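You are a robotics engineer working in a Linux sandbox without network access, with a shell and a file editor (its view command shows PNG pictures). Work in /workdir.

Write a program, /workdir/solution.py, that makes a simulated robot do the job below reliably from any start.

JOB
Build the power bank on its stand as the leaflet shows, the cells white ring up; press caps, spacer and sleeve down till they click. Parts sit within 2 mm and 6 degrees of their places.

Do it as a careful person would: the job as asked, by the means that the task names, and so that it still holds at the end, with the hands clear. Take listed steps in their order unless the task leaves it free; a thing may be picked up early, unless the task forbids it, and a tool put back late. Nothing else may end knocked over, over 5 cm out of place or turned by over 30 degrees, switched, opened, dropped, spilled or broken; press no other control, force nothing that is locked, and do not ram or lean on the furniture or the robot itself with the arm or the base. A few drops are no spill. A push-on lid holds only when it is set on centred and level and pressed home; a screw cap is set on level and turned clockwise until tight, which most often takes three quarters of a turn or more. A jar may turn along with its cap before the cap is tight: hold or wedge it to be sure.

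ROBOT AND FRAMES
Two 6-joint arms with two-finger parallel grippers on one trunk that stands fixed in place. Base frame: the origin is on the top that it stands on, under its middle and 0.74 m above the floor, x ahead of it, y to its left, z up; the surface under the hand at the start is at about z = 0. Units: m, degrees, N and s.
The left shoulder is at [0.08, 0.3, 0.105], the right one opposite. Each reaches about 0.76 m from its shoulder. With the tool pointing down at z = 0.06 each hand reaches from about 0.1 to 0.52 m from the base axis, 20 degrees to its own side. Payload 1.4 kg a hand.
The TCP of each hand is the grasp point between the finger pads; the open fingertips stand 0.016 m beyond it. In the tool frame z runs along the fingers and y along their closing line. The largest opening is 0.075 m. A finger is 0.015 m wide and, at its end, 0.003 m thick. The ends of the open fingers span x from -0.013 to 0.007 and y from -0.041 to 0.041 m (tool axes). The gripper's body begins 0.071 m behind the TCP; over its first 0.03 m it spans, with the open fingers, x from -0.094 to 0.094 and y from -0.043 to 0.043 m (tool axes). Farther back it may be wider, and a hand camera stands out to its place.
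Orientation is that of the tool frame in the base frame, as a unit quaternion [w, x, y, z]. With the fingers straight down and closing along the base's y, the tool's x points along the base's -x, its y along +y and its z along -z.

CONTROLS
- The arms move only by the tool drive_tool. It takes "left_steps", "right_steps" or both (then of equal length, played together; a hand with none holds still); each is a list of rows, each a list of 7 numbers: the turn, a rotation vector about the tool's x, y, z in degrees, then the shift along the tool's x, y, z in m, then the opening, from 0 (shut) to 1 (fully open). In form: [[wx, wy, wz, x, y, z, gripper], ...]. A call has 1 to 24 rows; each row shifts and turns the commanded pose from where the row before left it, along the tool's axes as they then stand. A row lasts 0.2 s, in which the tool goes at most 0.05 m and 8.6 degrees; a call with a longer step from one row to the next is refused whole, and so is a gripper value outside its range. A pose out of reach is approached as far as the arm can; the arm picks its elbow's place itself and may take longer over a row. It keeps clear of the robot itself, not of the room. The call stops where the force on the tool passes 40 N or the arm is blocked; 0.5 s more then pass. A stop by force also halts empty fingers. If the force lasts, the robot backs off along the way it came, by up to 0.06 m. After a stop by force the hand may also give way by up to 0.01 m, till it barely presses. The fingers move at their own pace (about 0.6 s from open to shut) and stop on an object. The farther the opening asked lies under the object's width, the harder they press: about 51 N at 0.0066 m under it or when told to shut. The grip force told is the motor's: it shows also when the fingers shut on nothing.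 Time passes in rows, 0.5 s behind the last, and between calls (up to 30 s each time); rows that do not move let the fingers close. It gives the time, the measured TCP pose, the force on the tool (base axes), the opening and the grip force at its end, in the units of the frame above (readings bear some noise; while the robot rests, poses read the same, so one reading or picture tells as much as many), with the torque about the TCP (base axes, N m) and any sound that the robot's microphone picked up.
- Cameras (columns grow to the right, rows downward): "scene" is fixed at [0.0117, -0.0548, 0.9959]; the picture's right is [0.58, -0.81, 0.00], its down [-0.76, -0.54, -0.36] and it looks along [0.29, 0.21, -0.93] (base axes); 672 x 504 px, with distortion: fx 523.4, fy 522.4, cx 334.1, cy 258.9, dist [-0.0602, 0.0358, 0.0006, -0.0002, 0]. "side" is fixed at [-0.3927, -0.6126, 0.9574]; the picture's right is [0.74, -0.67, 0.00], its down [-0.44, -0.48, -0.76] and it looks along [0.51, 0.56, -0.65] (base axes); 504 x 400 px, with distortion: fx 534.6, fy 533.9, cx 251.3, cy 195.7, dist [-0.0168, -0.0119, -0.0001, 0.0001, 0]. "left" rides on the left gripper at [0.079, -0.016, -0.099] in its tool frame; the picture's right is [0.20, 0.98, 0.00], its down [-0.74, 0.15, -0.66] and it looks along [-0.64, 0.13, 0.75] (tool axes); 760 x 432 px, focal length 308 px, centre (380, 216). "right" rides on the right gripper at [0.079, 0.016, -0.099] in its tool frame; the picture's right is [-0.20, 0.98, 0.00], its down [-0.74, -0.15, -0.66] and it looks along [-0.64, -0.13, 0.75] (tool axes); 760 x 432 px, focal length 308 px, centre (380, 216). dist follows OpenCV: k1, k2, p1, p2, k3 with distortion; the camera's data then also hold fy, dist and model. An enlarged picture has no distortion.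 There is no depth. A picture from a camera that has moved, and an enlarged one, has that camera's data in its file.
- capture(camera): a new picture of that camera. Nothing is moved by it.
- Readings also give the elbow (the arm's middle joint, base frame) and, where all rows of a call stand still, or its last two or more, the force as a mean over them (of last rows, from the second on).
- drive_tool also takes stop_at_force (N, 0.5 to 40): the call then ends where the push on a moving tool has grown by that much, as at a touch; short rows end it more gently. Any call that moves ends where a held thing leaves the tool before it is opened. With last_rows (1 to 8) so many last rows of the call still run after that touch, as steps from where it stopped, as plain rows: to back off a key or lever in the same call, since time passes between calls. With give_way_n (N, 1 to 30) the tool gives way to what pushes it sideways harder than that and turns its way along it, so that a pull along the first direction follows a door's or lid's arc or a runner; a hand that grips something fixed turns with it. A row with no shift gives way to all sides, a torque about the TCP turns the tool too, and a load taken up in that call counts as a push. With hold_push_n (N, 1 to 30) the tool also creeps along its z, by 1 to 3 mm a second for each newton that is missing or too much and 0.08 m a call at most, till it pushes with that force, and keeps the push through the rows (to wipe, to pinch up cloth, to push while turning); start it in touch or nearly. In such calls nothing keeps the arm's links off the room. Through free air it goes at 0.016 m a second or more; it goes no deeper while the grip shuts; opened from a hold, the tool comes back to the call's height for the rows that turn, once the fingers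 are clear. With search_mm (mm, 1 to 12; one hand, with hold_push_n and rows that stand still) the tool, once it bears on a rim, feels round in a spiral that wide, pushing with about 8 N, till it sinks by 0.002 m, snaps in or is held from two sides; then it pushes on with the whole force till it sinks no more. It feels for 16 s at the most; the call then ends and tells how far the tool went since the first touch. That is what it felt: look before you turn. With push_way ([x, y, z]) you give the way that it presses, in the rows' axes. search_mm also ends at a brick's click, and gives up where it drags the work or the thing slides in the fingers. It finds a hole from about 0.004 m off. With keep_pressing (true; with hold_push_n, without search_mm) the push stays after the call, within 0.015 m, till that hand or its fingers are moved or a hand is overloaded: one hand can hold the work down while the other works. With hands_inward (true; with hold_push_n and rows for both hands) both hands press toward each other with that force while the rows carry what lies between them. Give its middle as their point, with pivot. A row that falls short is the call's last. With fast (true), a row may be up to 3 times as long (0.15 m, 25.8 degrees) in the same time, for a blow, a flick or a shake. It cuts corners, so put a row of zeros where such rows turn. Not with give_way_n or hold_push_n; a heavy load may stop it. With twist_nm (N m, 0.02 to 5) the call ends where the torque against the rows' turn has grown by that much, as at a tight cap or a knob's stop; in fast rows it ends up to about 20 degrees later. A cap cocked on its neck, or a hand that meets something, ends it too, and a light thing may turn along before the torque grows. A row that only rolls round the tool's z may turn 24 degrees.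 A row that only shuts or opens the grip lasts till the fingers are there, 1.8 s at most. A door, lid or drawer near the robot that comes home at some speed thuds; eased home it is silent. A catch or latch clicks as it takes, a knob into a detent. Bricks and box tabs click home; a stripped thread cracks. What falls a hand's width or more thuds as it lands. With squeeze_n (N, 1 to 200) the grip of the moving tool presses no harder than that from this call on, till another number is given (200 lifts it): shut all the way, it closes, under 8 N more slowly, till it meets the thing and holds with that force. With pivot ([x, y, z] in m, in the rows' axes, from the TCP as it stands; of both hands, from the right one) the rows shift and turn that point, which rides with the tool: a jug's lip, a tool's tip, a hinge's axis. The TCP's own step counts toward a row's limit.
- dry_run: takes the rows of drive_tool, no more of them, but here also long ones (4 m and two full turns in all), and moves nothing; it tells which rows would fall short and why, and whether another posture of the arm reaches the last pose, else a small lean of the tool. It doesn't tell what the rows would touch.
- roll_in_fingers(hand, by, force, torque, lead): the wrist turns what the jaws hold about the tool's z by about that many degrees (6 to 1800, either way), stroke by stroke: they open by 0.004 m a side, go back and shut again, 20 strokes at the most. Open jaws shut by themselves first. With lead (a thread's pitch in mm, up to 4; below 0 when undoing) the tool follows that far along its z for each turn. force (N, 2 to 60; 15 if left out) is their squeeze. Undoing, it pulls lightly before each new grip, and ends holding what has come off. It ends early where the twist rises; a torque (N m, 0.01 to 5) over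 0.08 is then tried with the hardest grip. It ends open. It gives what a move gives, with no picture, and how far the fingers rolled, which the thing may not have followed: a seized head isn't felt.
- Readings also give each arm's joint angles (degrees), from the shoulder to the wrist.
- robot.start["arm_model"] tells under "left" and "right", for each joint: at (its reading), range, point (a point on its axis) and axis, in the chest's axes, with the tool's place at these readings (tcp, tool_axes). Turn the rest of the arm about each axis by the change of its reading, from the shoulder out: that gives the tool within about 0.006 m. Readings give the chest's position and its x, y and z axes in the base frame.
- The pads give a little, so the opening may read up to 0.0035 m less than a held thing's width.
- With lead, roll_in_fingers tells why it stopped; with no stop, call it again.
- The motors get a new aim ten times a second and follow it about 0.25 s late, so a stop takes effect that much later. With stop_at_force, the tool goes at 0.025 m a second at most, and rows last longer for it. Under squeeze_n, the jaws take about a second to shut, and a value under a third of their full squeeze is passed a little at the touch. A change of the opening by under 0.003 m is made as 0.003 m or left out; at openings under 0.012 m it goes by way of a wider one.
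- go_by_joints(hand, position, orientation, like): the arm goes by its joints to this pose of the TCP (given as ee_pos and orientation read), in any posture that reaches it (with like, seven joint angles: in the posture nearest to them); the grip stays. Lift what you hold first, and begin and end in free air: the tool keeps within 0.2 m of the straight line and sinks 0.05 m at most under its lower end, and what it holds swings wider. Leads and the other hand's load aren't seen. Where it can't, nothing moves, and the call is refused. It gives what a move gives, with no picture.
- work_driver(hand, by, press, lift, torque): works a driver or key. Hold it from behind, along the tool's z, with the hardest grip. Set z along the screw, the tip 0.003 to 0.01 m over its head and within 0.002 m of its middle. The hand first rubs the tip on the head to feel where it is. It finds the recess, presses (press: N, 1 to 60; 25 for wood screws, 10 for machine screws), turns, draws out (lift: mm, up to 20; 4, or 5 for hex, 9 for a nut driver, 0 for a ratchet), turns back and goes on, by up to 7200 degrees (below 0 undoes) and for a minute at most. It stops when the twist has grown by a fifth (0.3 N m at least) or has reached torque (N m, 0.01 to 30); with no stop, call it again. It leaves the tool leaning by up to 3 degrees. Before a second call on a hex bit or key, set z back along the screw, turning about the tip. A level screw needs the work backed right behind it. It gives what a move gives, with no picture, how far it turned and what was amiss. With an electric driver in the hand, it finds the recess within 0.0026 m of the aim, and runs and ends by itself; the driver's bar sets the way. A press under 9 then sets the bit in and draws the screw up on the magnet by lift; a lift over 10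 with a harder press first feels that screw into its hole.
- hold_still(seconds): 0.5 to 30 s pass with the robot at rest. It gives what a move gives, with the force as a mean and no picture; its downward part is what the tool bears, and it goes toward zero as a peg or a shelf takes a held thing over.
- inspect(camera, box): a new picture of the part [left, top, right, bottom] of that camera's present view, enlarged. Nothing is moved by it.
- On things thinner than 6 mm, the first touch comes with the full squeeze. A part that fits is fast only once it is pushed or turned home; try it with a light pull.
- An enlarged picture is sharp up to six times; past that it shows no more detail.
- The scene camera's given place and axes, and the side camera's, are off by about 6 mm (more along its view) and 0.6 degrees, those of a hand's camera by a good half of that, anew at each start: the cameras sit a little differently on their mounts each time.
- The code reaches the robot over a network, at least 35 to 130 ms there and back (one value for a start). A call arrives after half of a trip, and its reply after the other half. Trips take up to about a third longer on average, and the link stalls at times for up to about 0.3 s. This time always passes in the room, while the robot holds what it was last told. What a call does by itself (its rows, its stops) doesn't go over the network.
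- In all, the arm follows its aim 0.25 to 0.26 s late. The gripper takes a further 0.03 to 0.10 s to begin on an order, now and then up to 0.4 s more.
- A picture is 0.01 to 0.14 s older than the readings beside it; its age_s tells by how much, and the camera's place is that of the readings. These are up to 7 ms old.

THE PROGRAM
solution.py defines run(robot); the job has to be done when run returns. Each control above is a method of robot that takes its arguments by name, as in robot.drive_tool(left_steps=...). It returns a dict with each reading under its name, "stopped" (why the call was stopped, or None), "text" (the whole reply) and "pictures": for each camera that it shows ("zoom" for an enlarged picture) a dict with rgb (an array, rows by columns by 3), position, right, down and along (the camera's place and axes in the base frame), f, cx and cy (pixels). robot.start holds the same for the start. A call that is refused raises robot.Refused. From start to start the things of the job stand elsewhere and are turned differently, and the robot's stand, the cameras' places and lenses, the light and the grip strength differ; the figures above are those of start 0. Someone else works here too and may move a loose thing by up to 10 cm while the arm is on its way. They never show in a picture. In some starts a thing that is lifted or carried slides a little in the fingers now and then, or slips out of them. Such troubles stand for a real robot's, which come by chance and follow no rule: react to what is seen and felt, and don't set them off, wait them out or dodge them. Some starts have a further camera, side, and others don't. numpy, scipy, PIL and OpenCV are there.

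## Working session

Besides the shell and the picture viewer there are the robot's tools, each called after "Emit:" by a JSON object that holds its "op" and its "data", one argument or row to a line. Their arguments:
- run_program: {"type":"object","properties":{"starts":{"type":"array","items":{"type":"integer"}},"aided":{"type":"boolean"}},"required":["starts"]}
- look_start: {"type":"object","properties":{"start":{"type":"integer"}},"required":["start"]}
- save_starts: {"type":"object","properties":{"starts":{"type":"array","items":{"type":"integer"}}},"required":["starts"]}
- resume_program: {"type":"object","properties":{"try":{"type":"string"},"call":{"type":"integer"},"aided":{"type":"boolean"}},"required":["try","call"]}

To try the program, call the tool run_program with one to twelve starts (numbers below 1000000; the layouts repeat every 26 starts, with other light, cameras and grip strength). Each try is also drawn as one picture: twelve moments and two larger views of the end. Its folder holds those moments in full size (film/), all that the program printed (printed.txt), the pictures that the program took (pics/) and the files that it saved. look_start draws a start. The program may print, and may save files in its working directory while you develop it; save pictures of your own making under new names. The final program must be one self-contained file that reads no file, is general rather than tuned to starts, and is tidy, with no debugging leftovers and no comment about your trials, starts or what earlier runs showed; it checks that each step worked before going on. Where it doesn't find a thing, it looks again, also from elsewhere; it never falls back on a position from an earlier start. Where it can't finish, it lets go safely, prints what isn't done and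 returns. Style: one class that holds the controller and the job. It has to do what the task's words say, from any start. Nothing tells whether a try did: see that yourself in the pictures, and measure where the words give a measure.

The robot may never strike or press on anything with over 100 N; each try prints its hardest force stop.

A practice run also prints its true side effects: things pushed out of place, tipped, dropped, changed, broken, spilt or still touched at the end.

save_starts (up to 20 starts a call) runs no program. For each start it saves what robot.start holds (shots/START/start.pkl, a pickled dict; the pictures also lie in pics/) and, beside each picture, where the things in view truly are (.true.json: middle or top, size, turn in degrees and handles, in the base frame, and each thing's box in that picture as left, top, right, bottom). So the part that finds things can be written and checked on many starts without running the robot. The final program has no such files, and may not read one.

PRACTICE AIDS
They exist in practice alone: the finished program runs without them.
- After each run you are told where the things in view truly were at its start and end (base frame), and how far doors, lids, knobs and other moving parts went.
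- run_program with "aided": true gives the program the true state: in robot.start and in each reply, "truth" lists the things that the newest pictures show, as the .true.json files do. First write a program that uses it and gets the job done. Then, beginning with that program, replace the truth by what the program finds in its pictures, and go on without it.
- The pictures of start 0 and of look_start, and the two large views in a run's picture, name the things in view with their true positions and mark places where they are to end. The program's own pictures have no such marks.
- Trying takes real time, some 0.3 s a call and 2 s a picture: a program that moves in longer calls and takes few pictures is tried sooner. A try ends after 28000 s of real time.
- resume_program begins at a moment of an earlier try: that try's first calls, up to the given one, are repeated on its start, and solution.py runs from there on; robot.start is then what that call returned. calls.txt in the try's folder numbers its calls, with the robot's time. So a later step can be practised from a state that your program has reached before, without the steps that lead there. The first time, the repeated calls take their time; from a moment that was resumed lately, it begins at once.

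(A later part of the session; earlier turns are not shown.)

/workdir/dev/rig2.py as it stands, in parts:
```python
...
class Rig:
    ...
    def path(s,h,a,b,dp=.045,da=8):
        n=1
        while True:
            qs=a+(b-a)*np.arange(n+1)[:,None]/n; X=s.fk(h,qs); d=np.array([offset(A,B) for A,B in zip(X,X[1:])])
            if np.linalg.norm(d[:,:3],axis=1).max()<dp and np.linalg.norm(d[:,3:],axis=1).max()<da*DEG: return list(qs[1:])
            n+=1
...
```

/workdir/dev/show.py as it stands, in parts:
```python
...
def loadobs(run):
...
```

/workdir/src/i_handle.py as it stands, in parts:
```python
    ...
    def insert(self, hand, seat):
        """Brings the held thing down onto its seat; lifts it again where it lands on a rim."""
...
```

```bash
cd /workdir; export OMP_NUM_THREADS=1; cat dev/show.py | head -40; python3 dev/show.py 060_start149 116,124,127,140 "cols=2,gamma=.8"; sed -n 116,168p runs/060_start149/log.txt | cut -c1-200 | grep -v " mv "
```

```text
from ana import *
def loadobs(run):
    O=[]
    with open(sorted(glob.glob(f'/workdir/runs/{run}*/obs.pkl'),key=len)[0] if '/' not in run else run+'/obs.pkl','rb') as f:
        while True:
            try: O.append(pickle.load(f))
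            except EOFError: break
    d=os.path.dirname(f.name)
    for o in O: o['dir']=d
    return O
def oview(o): return Record(image=cv2.imread(o['dir']+'/view%03d.jpg'%o['id'])[...,::-1].astype(np.float32)/.8,f=o['f'],centre=o['centre'])
def oblock(o): return [(Y,MODELS[k] if isinstance(k,str) else jaws(k) if i==0 else MODELS['foot cap'],g) for i,(Y,k,g) in enumerate(o['blockers'])]
def show(run,ns,cols=2,k=1,gamma=.7,lines=True,out='/workdir/v/a.png',crop=None):
    O=loadobs(run); ims=[]
    for n in ns:
        L=[o for o in O if o['n']==n and o['kind'] in MODELS]; v=oview(L[0]); L=[o for o in L if o['id']==L[0]['id']]
        im=draw(v,[],k,gamma)
        for o in L if lines else []:
            X=o['fit'].pose if o['fit'] else o['Z']; P=outline(v,X,MODELS[o['kind']],5/k,oblock(o))[0]
            for p in np.round((pixels(v,apply(X,P))+.5)*k-.5).astype(int): im[p[1],p[0]]=(0,255,255) if o['good'] else (0,0,255)
        if crop: im=im[int(crop[1]*k):int(crop[3]*k),int(crop[0]*k):int(crop[2]*k)]
        ims.append(im)
    mont(ims,cols,out,ns)
if __name__=='__main__':
    a=sys.argv; show(a[1],[int(x) for x in a[2].split(',')],**eval('dict(%s)'%(a[3] if len(a)>3 else '')))
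73 width foot cap 28.40
74 route left 0.0 [84 28 -6 60 -7 32 60 -7 32]
76 observe foot cap left f523 OK m0.97 s0.80 [-1.3 0.0 -0.1 0.6 0.1 0.1]
77 observe stand left f307 OK m1.00 s0.59 [0.1 -0.4 -2.2 0.4 0.3 -0.0]
79 observe stand left f444 OK m0.81 s0.46 [-0.3 0.8 -1.0 0.2 0.0 0.2]
79 align foot cap [-1.50 -1.18 -0.00 -0.22 0.19 -0.13] 1.97
81 observe stand left f444 OK m0.84 s0.46 [0.2 0.0 -0.0 0.2 -0.0 -0.0]
81 align foot cap [-1.15 -0.43 -0.00 0.08 -0.01 -0.15] 1.28
83 observe stand left f444 OK m0.82 s0.46 [0.3 -1.4 0.3 0.0 -0.1 -0.2]
83 align foot cap [-0.42 0.34 -0.00 0.37 -0.25 -0.15] 0.63
84 misfit foot cap [-1.0 0.3 4.5 0.3 -0.1 -0.2] F [2.1]
85 misfit foot cap [-1.0 0.6 4.0 0.5 -0.1 -0.2] F [5.6]
86 observe stand left f437 OK m0.80 s0.48 [-0.3 0.0 -0.7 0.3 0.0 -0.1]
86 misfit foot cap [-0.7 0.6 4.6 0.4 -0.2 -0.1] F [5.6]
90 observe stand left f506 OK m0.67 s0.58 [-0.4 1.0 0.4 0.2 0.0 -0.1]
93 observe stand left f475 OK m0.72 s0.51 [-1.1 3.1 -0.6 0.2 0.2 0.2]
94 lowered [-0.36 0.95 -0.18 -0.07 0.02 -0.19]
96 press 4.36 9.50 36.89
97 press 8.73 14.60 36.88
98 press 13.09 17.10 36.53
   TEXT heard: snap
99 press 17.46 20.40 35.29
102 fitted foot cap True 1
   TRUE foot cap [0.0 0.0 19.0] [0.014, 0.024] yaw 0.0 tilt 0
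SNAP footcap1 102
102 PLAN plate [165 699 13] tilt 0 left w21 skew [0 0] tip [0 0 0] lean 10 roll 0 cost 1.0 seat 0/1
102 route left 0.0 [48 0 27 76 32 -14 76 32 -14]
104 observe plate left f307 OK m0.96 s1.00 [0.6 -1.4 4.0 -0.2 -0.5 -0.0]
106 observe plate left f591 OK m0.96 s1.00 [-0.0 -1.9 -0.2 0.1 -0.1 -0.0]
107 lowered [-1.98 -0.70 -1.98 0.32 -0.65 0.15]
108 lowered [-0.68 -0.74 1.23 0.23 -0.15 0.19]
109 lowered [-1.09 -0.74 -1.04 0.34 -0.43 0.17]
110 lowered [-0.44 -0.69 1.87 0.20 -0.06 0.19]
111 lowered [-1.16 -0.84 -0.08 0.31 -0.33 0.17]
112 width plate 20.60Traceback (most recent call last):
  File "/workdir/dev/show.py", line 25, in <module>
    a=sys.argv; show(a[1],[int(x) for x in a[2].split(',')],**eval('dict(%s)'%(a[3] if len(a)>3 else '')))
                ~~~~^^^^^^^^^^^^^^^^^^^^^^^^^^^^^^^^^^^^^^^^^^^^^^^^^^^^^^^^^^^^^^^^^^^^^^^^^^^^^^^^^^^^^^
  File "/workdir/dev/show.py", line 16, in show
    L=[o for o in O if o['n']==n and o['kind'] in MODELS]; v=oview(L[0]); L=[o for o in L if o['id']==L[0]['id']]
                                                                   ~^^^
IndexError: list index out of range
```

View /workdir/v/a.png

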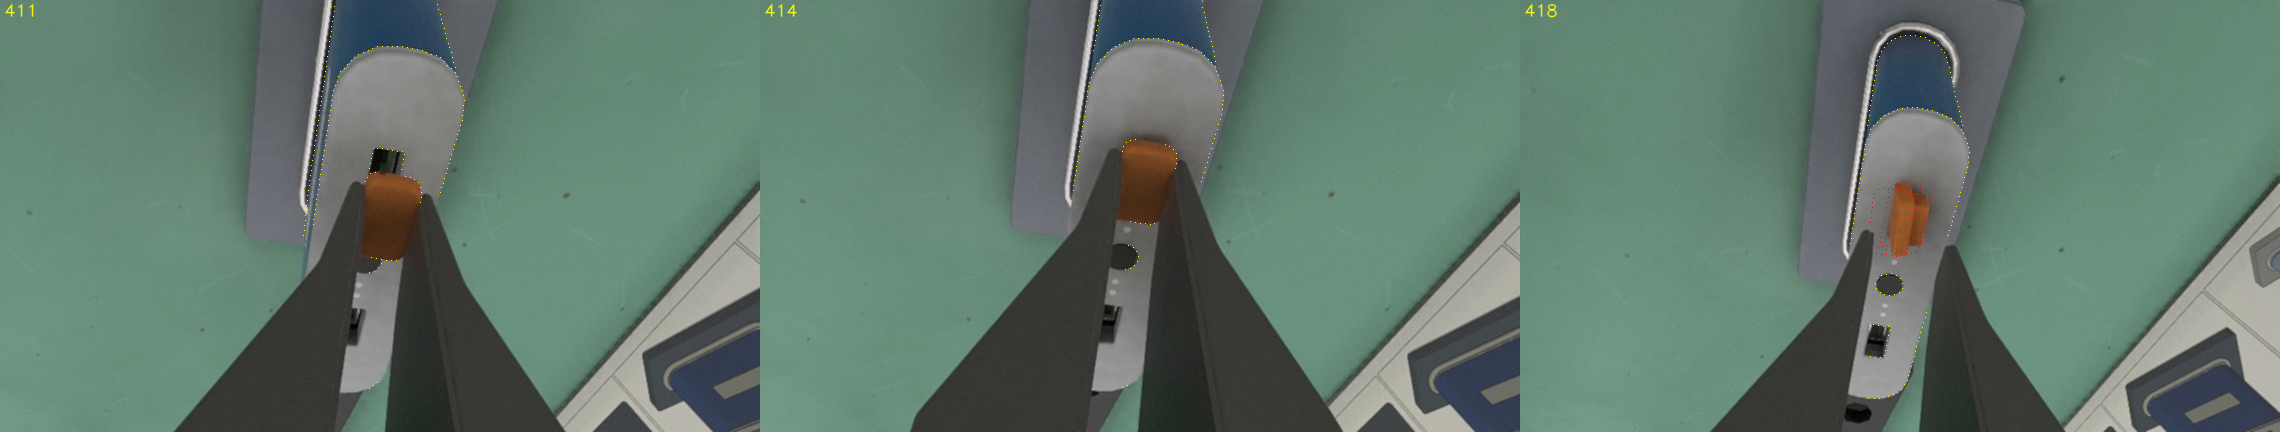

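```bash
cd /workdir; export OMP_NUM_THREADS=1; python3 dev/show.py 060_start149 116,124,127,144 "cols=2,gamma=.8"; grep -n "TRUE" runs/060_start149/log.txt | head -5; ls runs/060_start149 | grep -v view | head -30
```

```text
150:   TRUE foot cap [0.0 0.0 19.0] [0.014, 0.024] yaw 0.0 tilt 0
calls.txt
film
film.png
log.txt
moves.pkl
obs.pkl
pics
printed.txt
solution.py
state_footcap1.pkl
state_search140.pkl
state_search161.pkl
state_search189.pkl
state_search210.pkl
state_search233.pkl
state_search254.pkl
state_search278.pkl
state_search301.pkl
state_search324.pkl
state_search345.pkl
state_search36.pkl
state_search366.pkl
state_search388.pkl
state_search409.pkl
state_search430.pkl
state_search64.pkl
state_survey.pkl
```

View /workdir/v/a.png

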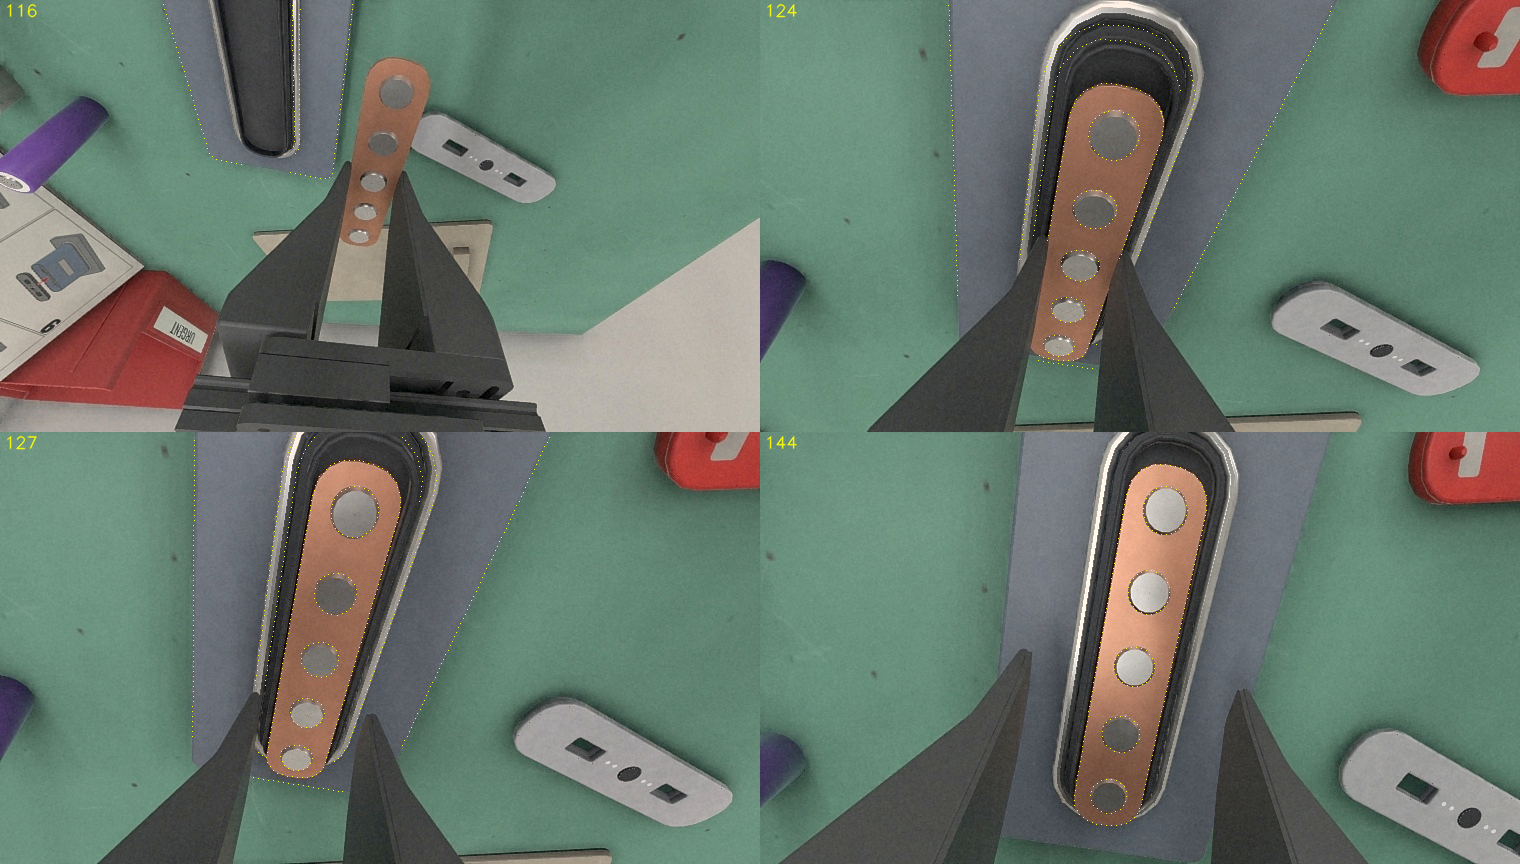

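```bash
cd /workdir; export OMP_NUM_THREADS=1; cat dev/ana.py | head -60; cat > /tmp/t.py <<'E'
import sys; sys.path.insert(0,'/workdir/dev')
from show import *
O=loadobs('060_start149')
for o in O:
    if o['kind']=='stand' and o['n']<145: print(o['n'],o.keys() if o['n']==116 else '', o['good'], o['fit'] and (round(o['fit'].match,2),round(o['fit'].share,2),o['fit'].count), np.round(np.sqrt(np.diag(o['prior']))*1000,1) if 'prior' in o else '')
E
python3 /tmp/t.py; head -c 1500 runs/060_start149/printed.txt; grep -n "stand" runs/060_start149/log.txt | head -12 | cut -c1-200
```

```text
from dbg import *
def compare(b,s,show=True):
    T=[t for t in truth(s%26) if t['name'] in KIND]; A=[];B=[];N=[]
    for t in b.found():
        X=b.pose(t); c=apply(X,(t.shape.low+t.shape.high)/2)
        C=[u for u in T if KIND[u['name']]==t.kind]
        if not C: continue
        u=min(C,key=lambda u:np.linalg.norm(c-u['centre'])); A.append(c);B.append(u['centre']);N.append((t.kind,((yaw_of(X)/DEG-u['yaw']+90)%180-90)*(t.kind!='cell')))
    A=np.array(A);B=np.array(B); ok=np.linalg.norm(A-B,axis=1)<.05
    a=A[:,0]+1j*A[:,1]; c=B[:,0]+1j*B[:,1]; r=np.sum((c[ok]-c[ok].mean())*np.conj(a[ok]-a[ok].mean())); r/=abs(r)
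    e=((a-a[ok].mean())*r+c[ok].mean()-c)*1e3
    print(s,'shift',f2((A-B)[ok].mean(0)*1e3,0),'rot %.1f'%(np.angle(r)/DEG),'rms %.1f'%np.sqrt(np.mean(abs(e[ok])**2)),'bad',[(n[0],round(abs(x)),round(n[1]+np.angle(r)/DEG*(n[0]!='cell'))) for n,x in zip(N,e) if abs(x)>4 or abs(n[1]+np.angle(r)/DEG*(n[0]!='cell'))>3],'missing',[t.kind for t in b.things if t.pose is None])
def hmap(b,k=2):
    F=distance_field(b.heights); h=(F<=0.001).sum(-1)
    im=cv2.applyColorMap(np.clip(h*12,0,255).astype(np.uint8),cv2.COLORMAP_JET); im[h==0]=0
    im=cv2.resize(im,None,fx=k,fy=k,interpolation=0)
    for t in b.found():
        p=(apply(b.pose(t),t.shape.corners)[:,:2]-BENCH[0])/GRID*k
        cv2.polylines(im,[cv2.convexHull(p[:,::-1].astype(np.int32))],True,(255,255,255),1)
    return im[::-1,::-1].copy()
36  True (np.float64(0.9), np.float64(0.97), 296) 
36  False (np.float64(0.13), np.float64(1.0), 97) 
36  False (np.float64(0.58), np.float64(0.93), 92) 
77  True (np.float64(1.0), np.float64(0.59), 309) 
79  True (np.float64(0.81), np.float64(0.46), 343) 
81  True (np.float64(0.84), np.float64(0.46), 343) 
83  True (np.float64(0.82), np.float64(0.46), 347) 
86  True (np.float64(0.8), np.float64(0.48), 358) 
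90  True (np.float64(0.67), np.float64(0.58), 461) 
93  True (np.float64(0.72), np.float64(0.51), 423) 
116 dict_keys(['n', 'id', 'f', 'centre', 'kind', 'Z', 'fit', 'good', 'held', 'built', 'blockers', 'dir']) True (np.float64(0.99), np.float64(0.3), 177) 
118  True (np.float64(0.83), np.float64(0.46), 380) 
120  True (np.float64(0.85), np.float64(0.48), 360) 
122  True (np.float64(0.8), np.float64(0.53), 409) 
124  True (np.float64(0.78), np.float64(0.53), 404) 
127  True (np.float64(0.85), np.float64(0.52), 422) 
plate: the plate is not home
plate: the plate was not gripped well
plate: the plate was not gripped well
plate: the plate was not gripped well
plate: the plate was not gripped well
plate: the plate was not gripped well
plate: the plate was not gripped well
plate: the left arm was stopped: stopped in row 1 (left hand): the held thing left the tool; the commanded pose is now the measured one
plate: the left arm was stopped: stopped in row 5 (left hand): the held thing left the tool; the commanded pose is now the measured one
plate: the plate was not gripped well
plate: the plate was not gripped well
plate: the plate was not gripped well
plate: the plate was not gripped well
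plate: the plate was not gripped well
plate: the plate was not gripped well
plate: the plate was not gripped well
Giving up: the plate could not be fitted.
Not fitted: plate, spacer, cell, bridge, board, sleeve, top cap, dust cap.
8:36 adopt stand scene f1923 OK m0.99 s1.00 [0.0 0.0 0.0 0.0 0.0 0.0]
9:36 observe stand kept f307 OK m0.90 s0.97 [4.5 10.9 -0.9 1.4 0.3 -0.1]
10:36 observe stand scene f1923 OK m1.00 s1.00 [-0.7 1.6 6.0 -0.1 -0.0 0.0]
11:36 observe stand kept f307 NO m0.13 s1.00 [-104.1 82.3 -89.9 1.8 9.7 7.5]
67:36 observe stand kept f307 NO m0.58 s0.93 [-0.9 0.5 -1.0 -0.3 0.4 0.0]
121:77 observe stand left f307 OK m1.00 s0.59 [0.1 -0.4 -2.2 0.4 0.3 -0.0]
123:79 observe stand left f444 OK m0.81 s0.46 [-0.3 0.8 -1.0 0.2 0.0 0.2]
126:81 observe stand left f444 OK m0.84 s0.46 [0.2 0.0 -0.0 0.2 -0.0 -0.0]
129:83 observe stand left f444 OK m0.82 s0.46 [0.3 -1.4 0.3 0.0 -0.1 -0.2]
134:86 observe stand left f437 OK m0.80 s0.48 [-0.3 0.0 -0.7 0.3 0.0 -0.1]
137:90 observe stand left f506 OK m0.67 s0.58 [-0.4 1.0 0.4 0.2 0.0 -0.1]
139:93 observe stand left f475 OK m0.72 s0.51 [-1.1 3.1 -0.6 0.2 0.2 0.2]
```

```bash
cd /workdir; export OMP_NUM_THREADS=1; python3 dev/show.py 060_start149 77,86,90,93,116,118 "cols=2,gamma=.7,k=1.4"; cat src/c_shapes.py
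```

```text
# ---------------------------------------------------------------- the parts

def model(bodies, loops=(), plain=False):
    """A thing as convex bodies and level loops on the first of them. Each comes with the colour
    weights under which its inside is brighter than its surroundings (None: its outline is unused).
    The bodies of a plain thing don't show against each other."""
    corners = np.vstack([points for points, _ in bodies])
    rounding = (corners.max(0)[:2].sum() - corners[:, :2].sum(1).max()) / (2 - np.sqrt(2))
    return Record(bodies=bodies, loops=loops, plain=plain, bounds=[planes(points) for points, _ in bodies],
                  corners=corners[ConvexHull(corners).vertices], low=corners.min(0), high=corners.max(0),
                  middle=(corners.min(0) + corners.max(0)) / 2, rounding=rounding)


def jaws(width):
    """Both fingers and the gripper's body in the tool's axes."""
    tip = [(5.8, 0, 16), (-4.6, 0, 16), (7, 1.7, 15.4), (6.8, 2.73, 15), (-4.6, 2, 15.4),
           (5, 0, -3), (-21.3, 0, -3), (6.8, 5.9, -3), (-19, 4, -3)]
    root = [(7.5, 0, -2), (-21, 0, -2), (7.5, 6.5, -2), (-21, 6.5, -2), (-55, 0, -32),
            (7.5, 0, -57), (-95, 0, -45), (-95, 30, -45), (7.5, 31, -45), (7.5, 31, -57)]
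    return model([((np.array(points) * MM + EY * (width / 2 + 0.18 * MM)) * [1, side, 1], weights)
                  for points, weights in ((tip, DARK), (root, None)) for side in (1, -1)] +
                 [(slab(104, 90, 1, -80, -56, x=-43, steps=1), None)])


def board(port_weights):
    return model([(slab(101.8, 18.5, 5.8, 0, 1.6), (-1, 0.7, -0.2))] +
                 [(slab(14.2, 6.6, 0.3, 1.6, 10.2, 0, x, steps=1), port_weights) for x in PORTS],
                 [(disc(1.85, 1.6, x), (1, -0.6, 0)) for x in PINS] +
                 [(rounded(12.6, 5, 0.1, 10.2, x, steps=1), DARK) for x in PORTS])


DARK, LIGHT = (-0.25, -0.45, -0.3), (0.7, -0.1, 0.4)
ROW = np.arange(-2, 3) * 21.0
PINS, PORTS = (-47.0, 47.0), (-26.0, 26.0)
MODELS = {
    'stand': model([(slab(150.1, 80.1, 5.4, 13.4, 13.8), (-0.1, -0.9, 1))],
                   [(rounded(121, 37.4, 16.4, 17), (0.5, 0.5, 0)),
                    (rounded(114.8, 30.8, 13.1, 16.5), (-0.5, -0.5, 0))]),
    'holder': model([(slab(167.4, 43, 3, 0, 16), DARK)],
                    [(disc(11, 16, x, steps=8, phase=0.5), DARK) for x in ROW * 32 / 21]),
    'foot cap': model([(np.vstack([slab(113.4, 29.4, 12.6, 0, 4.5, 0.6), slab(109.6, 26, 11, 5, 9.8, 0.3)]),
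                        (-0.4, -0.4, -0.2))]),
    'plate': model([(slab(105.2, 21.4, 8.8, 0, 1.2), (1, -0.6, -0.4))] +
                   [(np.vstack([disc(5.8, 1.2, x), disc(5.2, 3, x)]), (-0.9, 0.1, 0.8)) for x in ROW]),
    'spacer': model([(slab(106.2, 22.2, 8.9, 0, 22, 0.25, steps=3), LIGHT)],
                    [(disc(9.8, 22, x, steps=12, phase=0.5), DARK) for x in ROW]),
    'cell': model([(np.vstack([disc(8.7, 0), disc(9.2, 0.5), disc(9.2, 63.4), disc(8.9, 63.8)]), (0.5, -1, 0.6)),
                   (np.vstack([disc(4.1, 64), disc(4.1, 65)]), None)], [(disc(7.33, 64.2), (0, 1, 0))]),
    'bridge': model([(slab(109.6, 25.4, 10.7, 0, 10.3, 1), (1, -1, 0))],
                    [(rounded(6.2, 12.2, 1, 10.4, x), (0, 0.5, 0.5)) for x in ROW]),
    'board': board(None),
    'sleeve': model([(slab(113.4, 29.4, 12.6, 0, 86), (-0.4, -0.6, 1))] +
                    [(slab(60.4, 0.1, 0.01, 35.7, 54, y=y, steps=1), (0.6, 0, -0.6)) for y in (-14.65, 14.65)],
                    [(rounded(111, 27, 11.4, z), (0.3, 0, -1)) for z in (0, 86)]),
    'top cap': model([(slab(113.4, 29.4, 12.6, 3.2, 7, 0.45), (1, -0.6, 0.2)), (slab(109.6, 26, 11, 0, 3.2), None)],
                     [(rounded(15.4, 7.4, 0.1, z, x, steps=1), DARK) for x in PORTS for z in (0, 7)] +
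                     [(disc(4.5, 7.5), DARK), (rounded(109.6, 26, 11, 0), LIGHT)]),
    'dust cap': model([(slab(20, 12, 2.6, 5, 9, 0.4), (1, -0.4, -0.6)), (slab(13.7, 6, 0.5, 0, 5), (1, -0.4, -0.6))],
                      plain=True),
}
FALLEN_MODELS = {**MODELS, 'board': board(LIGHT)}  # the walls of the ports are only bright when they face up
CARD_HEIGHT, RIB = 5 * MM, model([(slab(82, 12, 0.1, 5, 13, steps=1), None)])
```

View /workdir/v/a.png

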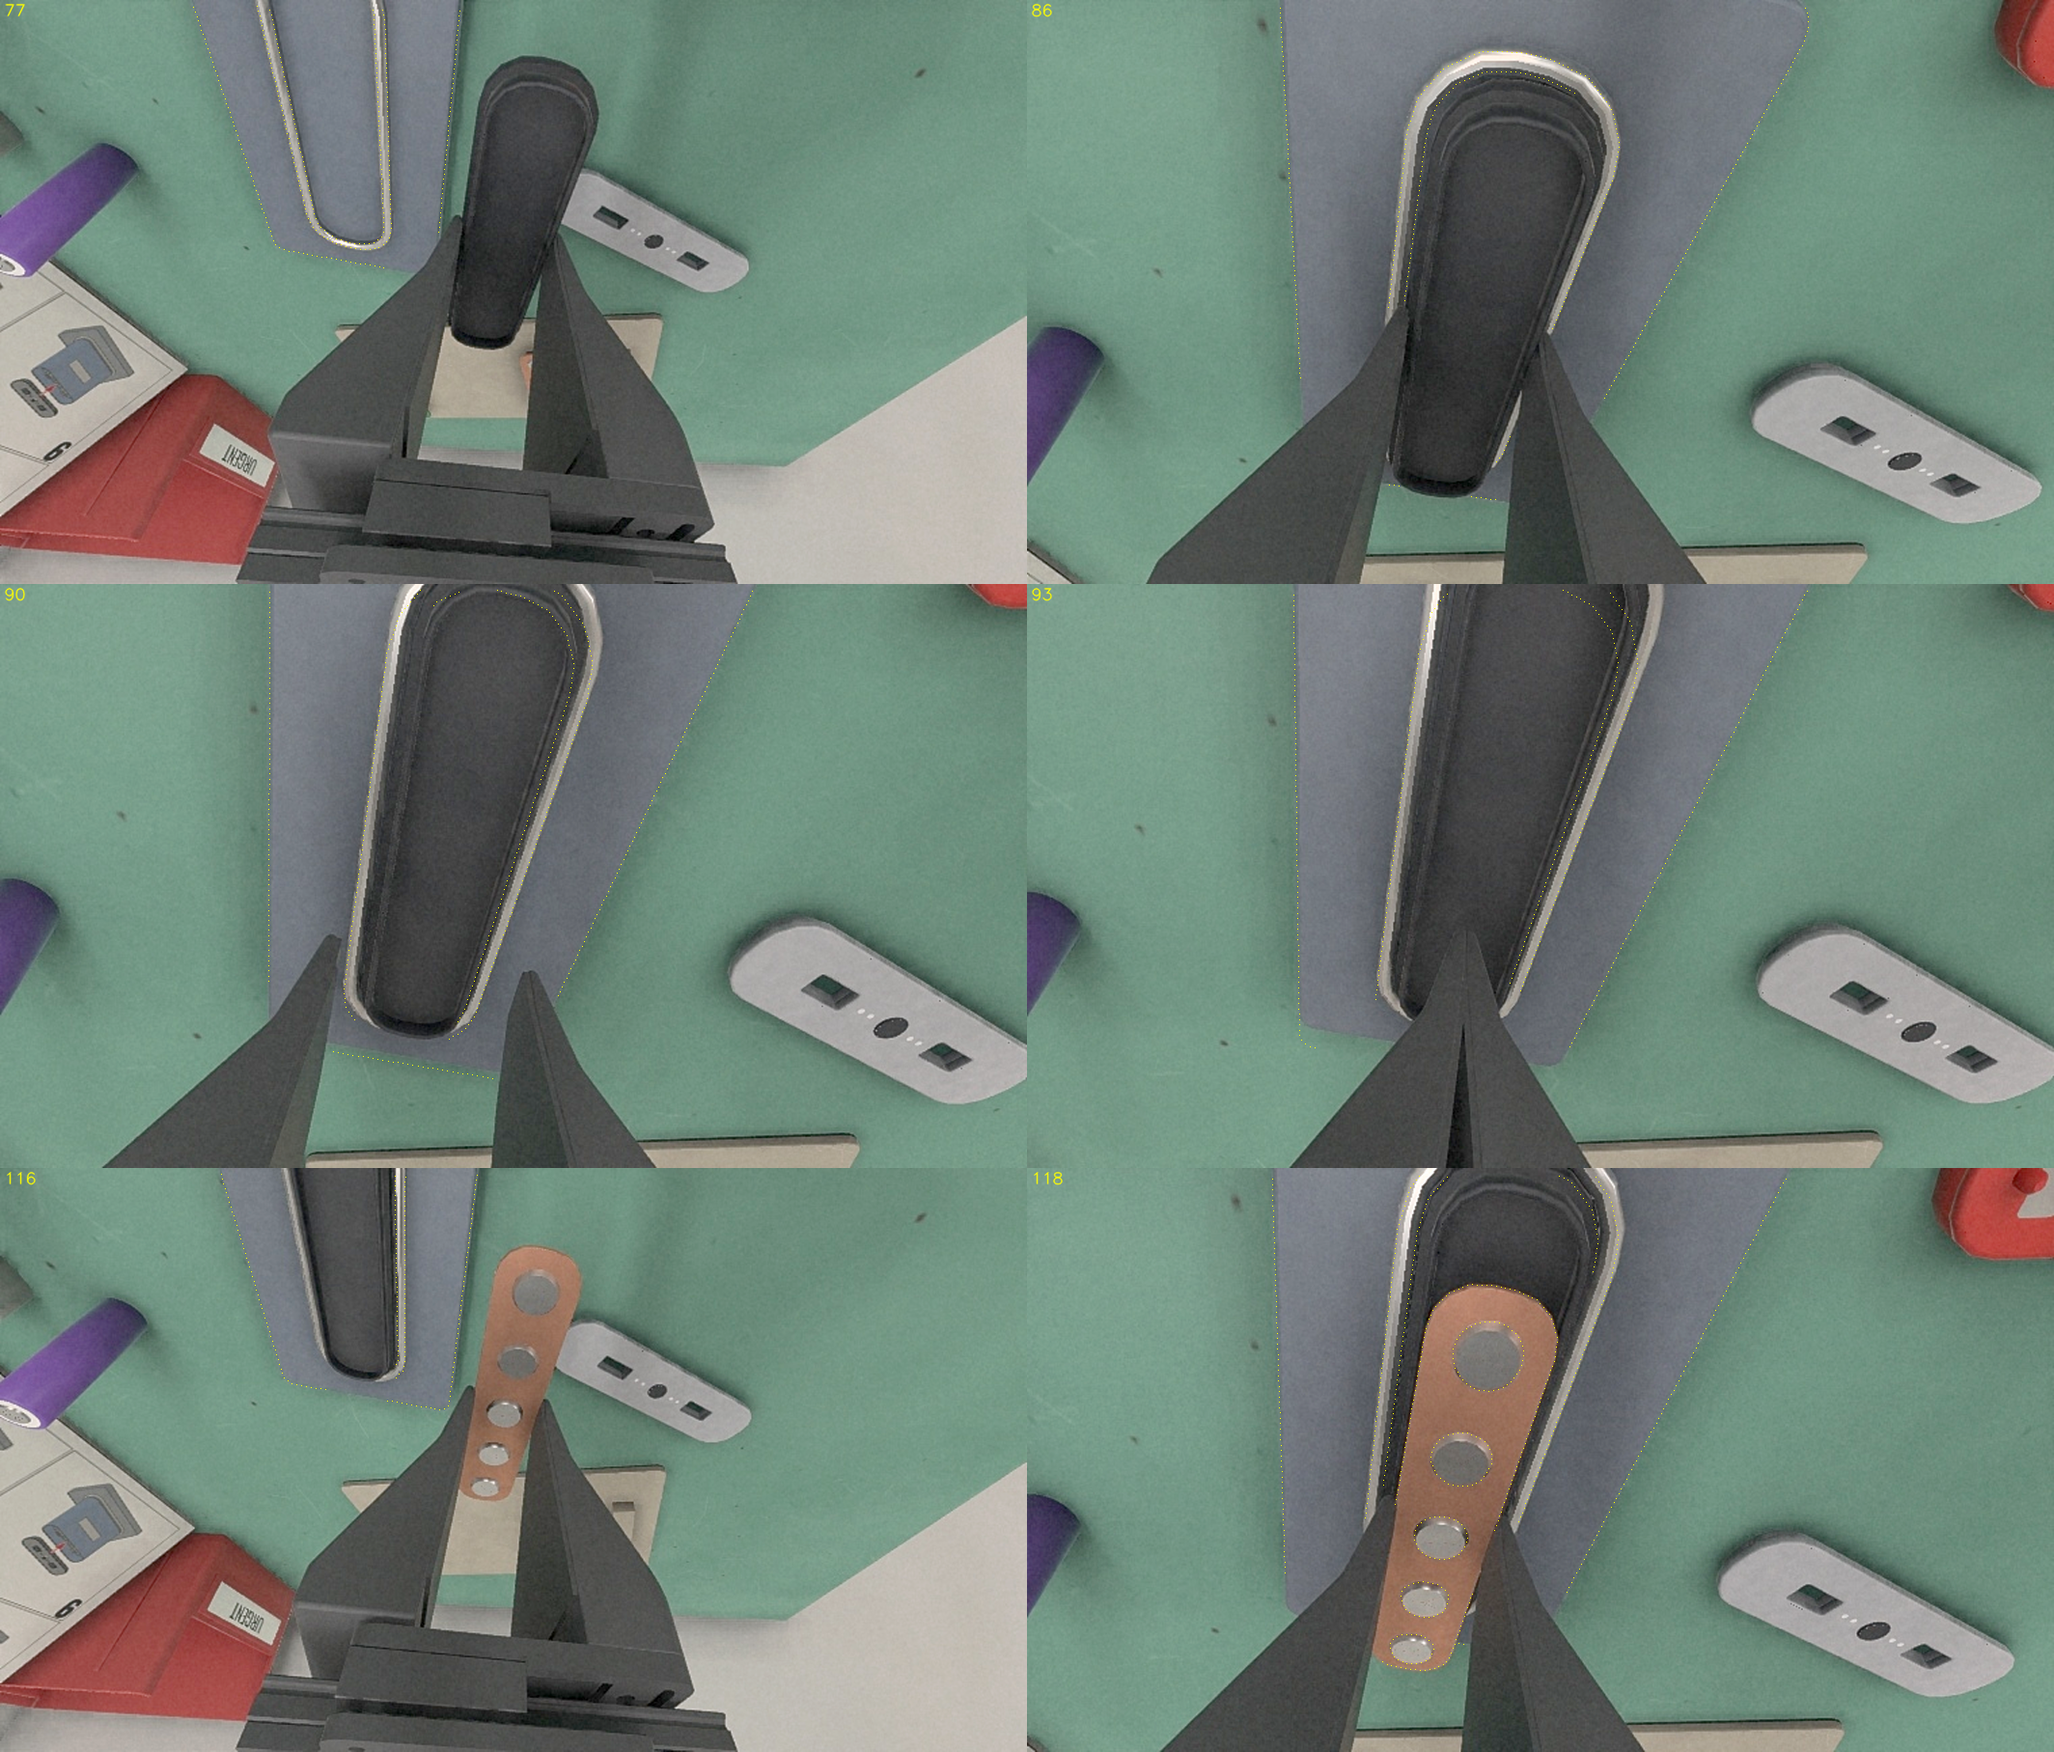

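```bash
cd /workdir; grep -n "def fit_pose" -A62 src/d_vision.py; cat > /tmp/st.py <<'E'
import re,glob,numpy as np
rows=[]
for f in sorted(glob.glob('/workdir/runs/05[3-9]*/log.txt')+glob.glob('/workdir/runs/060*/log.txt')):
    done=0
    for l in open(f):
        if ' fitted ' in l and 'True' in l: done+=1
        m=re.match(r'(\d+) observe stand (left|right) f(\d+) (\w+) m([\d.]+) s([\d.]+) \[(.*)\]',l)
        if m: rows.append((f.split('/')[-2],int(m[1]),done,int(m[3]),float(m[5]),float(m[6]),[float(x) for x in m[7].split()]))
for d in range(14):
    R=[r for r in rows if r[2]==d]
    if R: print(d,len(R),'match pct',np.round(np.percentile([r[4] for r in R],[1,5,25,50,75]),2),'|dx| pct',np.round(np.percentile([abs(r[6][0]) for r in R],[50,90,99,100]),1))
print([(r[0],r[1],r[2],r[4],r[6][0]) for r in rows if abs(r[6][0])>6 and r[2]>0 and r[4]>.6][:40])
E
python3 /tmp/st.py
```

```text
173:def fit_pose(view, X, shape, prior, blockers=()):
174-    """Fits the shape's edges to the view, starting from the expected pose X with its covariance.
175-    Gives the pose, the information that the picture holds about it, its pull against the expectation,
176-    the matched share of the edges in sight, and the share that is in sight; None where next to nothing is."""
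177-    points, normals, _, _ = outline(view, X, shape, 12, blockers)
178-    if len(points) < 5:
179-        return None
180-    rates = pixel_rates(view, X, points, normals)
181-    reach = 2.5 * np.sqrt(np.sum(rates @ prior * rates, 1).mean())
182-    view = cropped(view, pixels(view, apply(X, shape.corners)), 3 * reach + 20)
183-    Y = X
184-    if reach > 9:
185-        Y, factor = rough_pose(view, X, shape, prior, blockers)
186-        reach = 4 * factor
187-    stiffness = np.linalg.inv(prior)
188-    for reach in (max(reach, 4), max(reach / 1.5, 4), max(reach / 2.5, 3), max(reach / 4, 3), 3):
189-        level = shrunk(view, reach / 7)
190-        reach = int(round(min(reach, 7)))
191-        points, normals, weights, share = outline(level, Y, shape, 4, blockers)
192-        if len(points) < 8:
193-            return None
194-        where = pixels(level, apply(Y, points))
195-        offsets, good = edge_offsets(level, where, normals, weights, reach)
196-        goal = where + offsets[:, None] * normals
197-        for _ in range(3):
198-            miss = np.sum((goal - pixels(level, apply(Y, points))) * normals, 1)
199-            rates = pixel_rates(level, Y, points, normals)
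200-            w = good / (1 + (miss / (0.35 * reach)) ** 2) ** 2 * min(1.0, 60 / len(points))
201-            information = rates.T @ (rates * w[:, None])
202-            Y = nudge(Y, np.linalg.solve(information + stiffness, rates.T @ (w * miss) + stiffness @ offset(Y, X)))
203-    close = max(1.2, 0.3 * MM * view.f / Y[2, 3])
204-    return Record(pose=Y, information=information, pull=stiffness @ offset(X, Y),
205-                  match=np.mean(good & (np.abs(miss) < close)), share=share, count=len(points))
206-
207-
208-def cell_end(view, X):
209-    """Which end of a cell shows where the pose X has its top: 1 for the white ring round the nub, -1 for the
210-    plain metal one, and 0 where it faces away."""
211-    where = pixels(view, apply(X, [disc(radius, 64.3) for radius in np.linspace(2.5, 5.8, 10)]))
212-    if unit(inv(X)[:3, 3] - EZ * 0.064)[2] < 0.2 or not inside(view, where).all():
213-        return 0
214-    white = sample(view.image, where).min(-1)
215-    return np.sign(np.median(np.ptp(white, axis=0)) / white.mean() - 0.15)
216-
217-
218-def mosaic(whole, tiles, zoom):
219-    """One undistorted view from enlarged pictures of the same camera, evened out in brightness."""
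220-    height, width = np.multiply(whole['rgb'].shape[:2], zoom)
221-    view = Record(image=np.zeros((height, width, 3), np.float32), f=whole['f'] * zoom,
222-                  centre=np.array([whole['cx'], whole['cy']]) * zoom - 0.5)
223-    gain = table_gain(whole['rgb'])
224-    gain = np.ones(3) if gain is None else gain
225-    for tile in tiles:
226-        k = view.f / tile['f']
227-        move = np.c_[np.eye(2) * k, view.centre - k * (np.array([tile['cx'], tile['cy']]) - 0.5)]
228-        rgb = tile['rgb'].astype(np.float32)
229-        same = cv2.warpAffine(whole['rgb'], np.c_[np.eye(2) * zoom / k, (0.5 * (zoom - 1) - move[:, 2]) / k],
230-                              rgb.shape[1::-1], borderMode=cv2.BORDER_REPLICATE)
231-        rgb *= (gain * np.median((same[::6, ::6] + 1.0) / (rgb[::6, ::6] + 1.0))).astype(np.float32)
232-        cv2.warpAffine(rgb, move, (int(width), int(height)), view.image, borderMode=cv2.BORDER_TRANSPARENT)
233-    return view
234-
235-
0 601 match pct [0.68 0.73 0.78 0.81 0.86] |dx| pct [0.5 1.7 3.4 4.8]
1 456 match pct [0.65 0.7  0.77 0.82 0.87] |dx| pct [ 0.5  1.6  3.4 17.6]
2 443 match pct [0.66 0.7  0.76 0.82 0.87] |dx| pct [0.5 2.  4.  8. ]
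3 332 match pct [0.59 0.64 0.7  0.77 0.88] |dx| pct [0.1 0.3 0.5 0.5]
4 392 match pct [0.59 0.63 0.67 0.74 0.84] |dx| pct [0.1 0.2 0.4 0.5]
5 415 match pct [0.57 0.62 0.67 0.74 0.83] |dx| pct [0.1 0.3 0.5 0.6]
6 404 match pct [0.64 0.68 0.75 0.8  0.88] |dx| pct [0.2 0.6 1.6 2.8]
7 449 match pct [0.67 0.71 0.78 0.84 0.92] |dx| pct [0.2 0.8 2.  4.4]
8 398 match pct [0.63 0.69 0.74 0.81 0.88] |dx| pct [0.3 1.2 3.5 4.4]
9 366 match pct [0.66 0.7  0.75 0.79 0.91] |dx| pct [0.2 0.6 1.3 4. ]
10 290 match pct [0.73 0.75 0.83 0.92 0.99] |dx| pct [0.3 1.1 2.5 8.8]
11 339 match pct [0.6  0.67 0.76 0.86 0.93] |dx| pct [0.2 0.6 2.2 4.3]
12 11 match pct [0.74 0.74 0.76 0.8  0.86] |dx| pct [0.2 0.5 0.7 0.7]
[('053_start72', 85, 1, 0.65, 17.6), ('055_start97', 106, 2, 0.68, 8.0), ('059_start136', 687, 10, 0.99, 8.8), ('060_start149', 116, 1, 0.99, -13.8), ('060_start155', 134, 2, 0.71, 7.6)]
```

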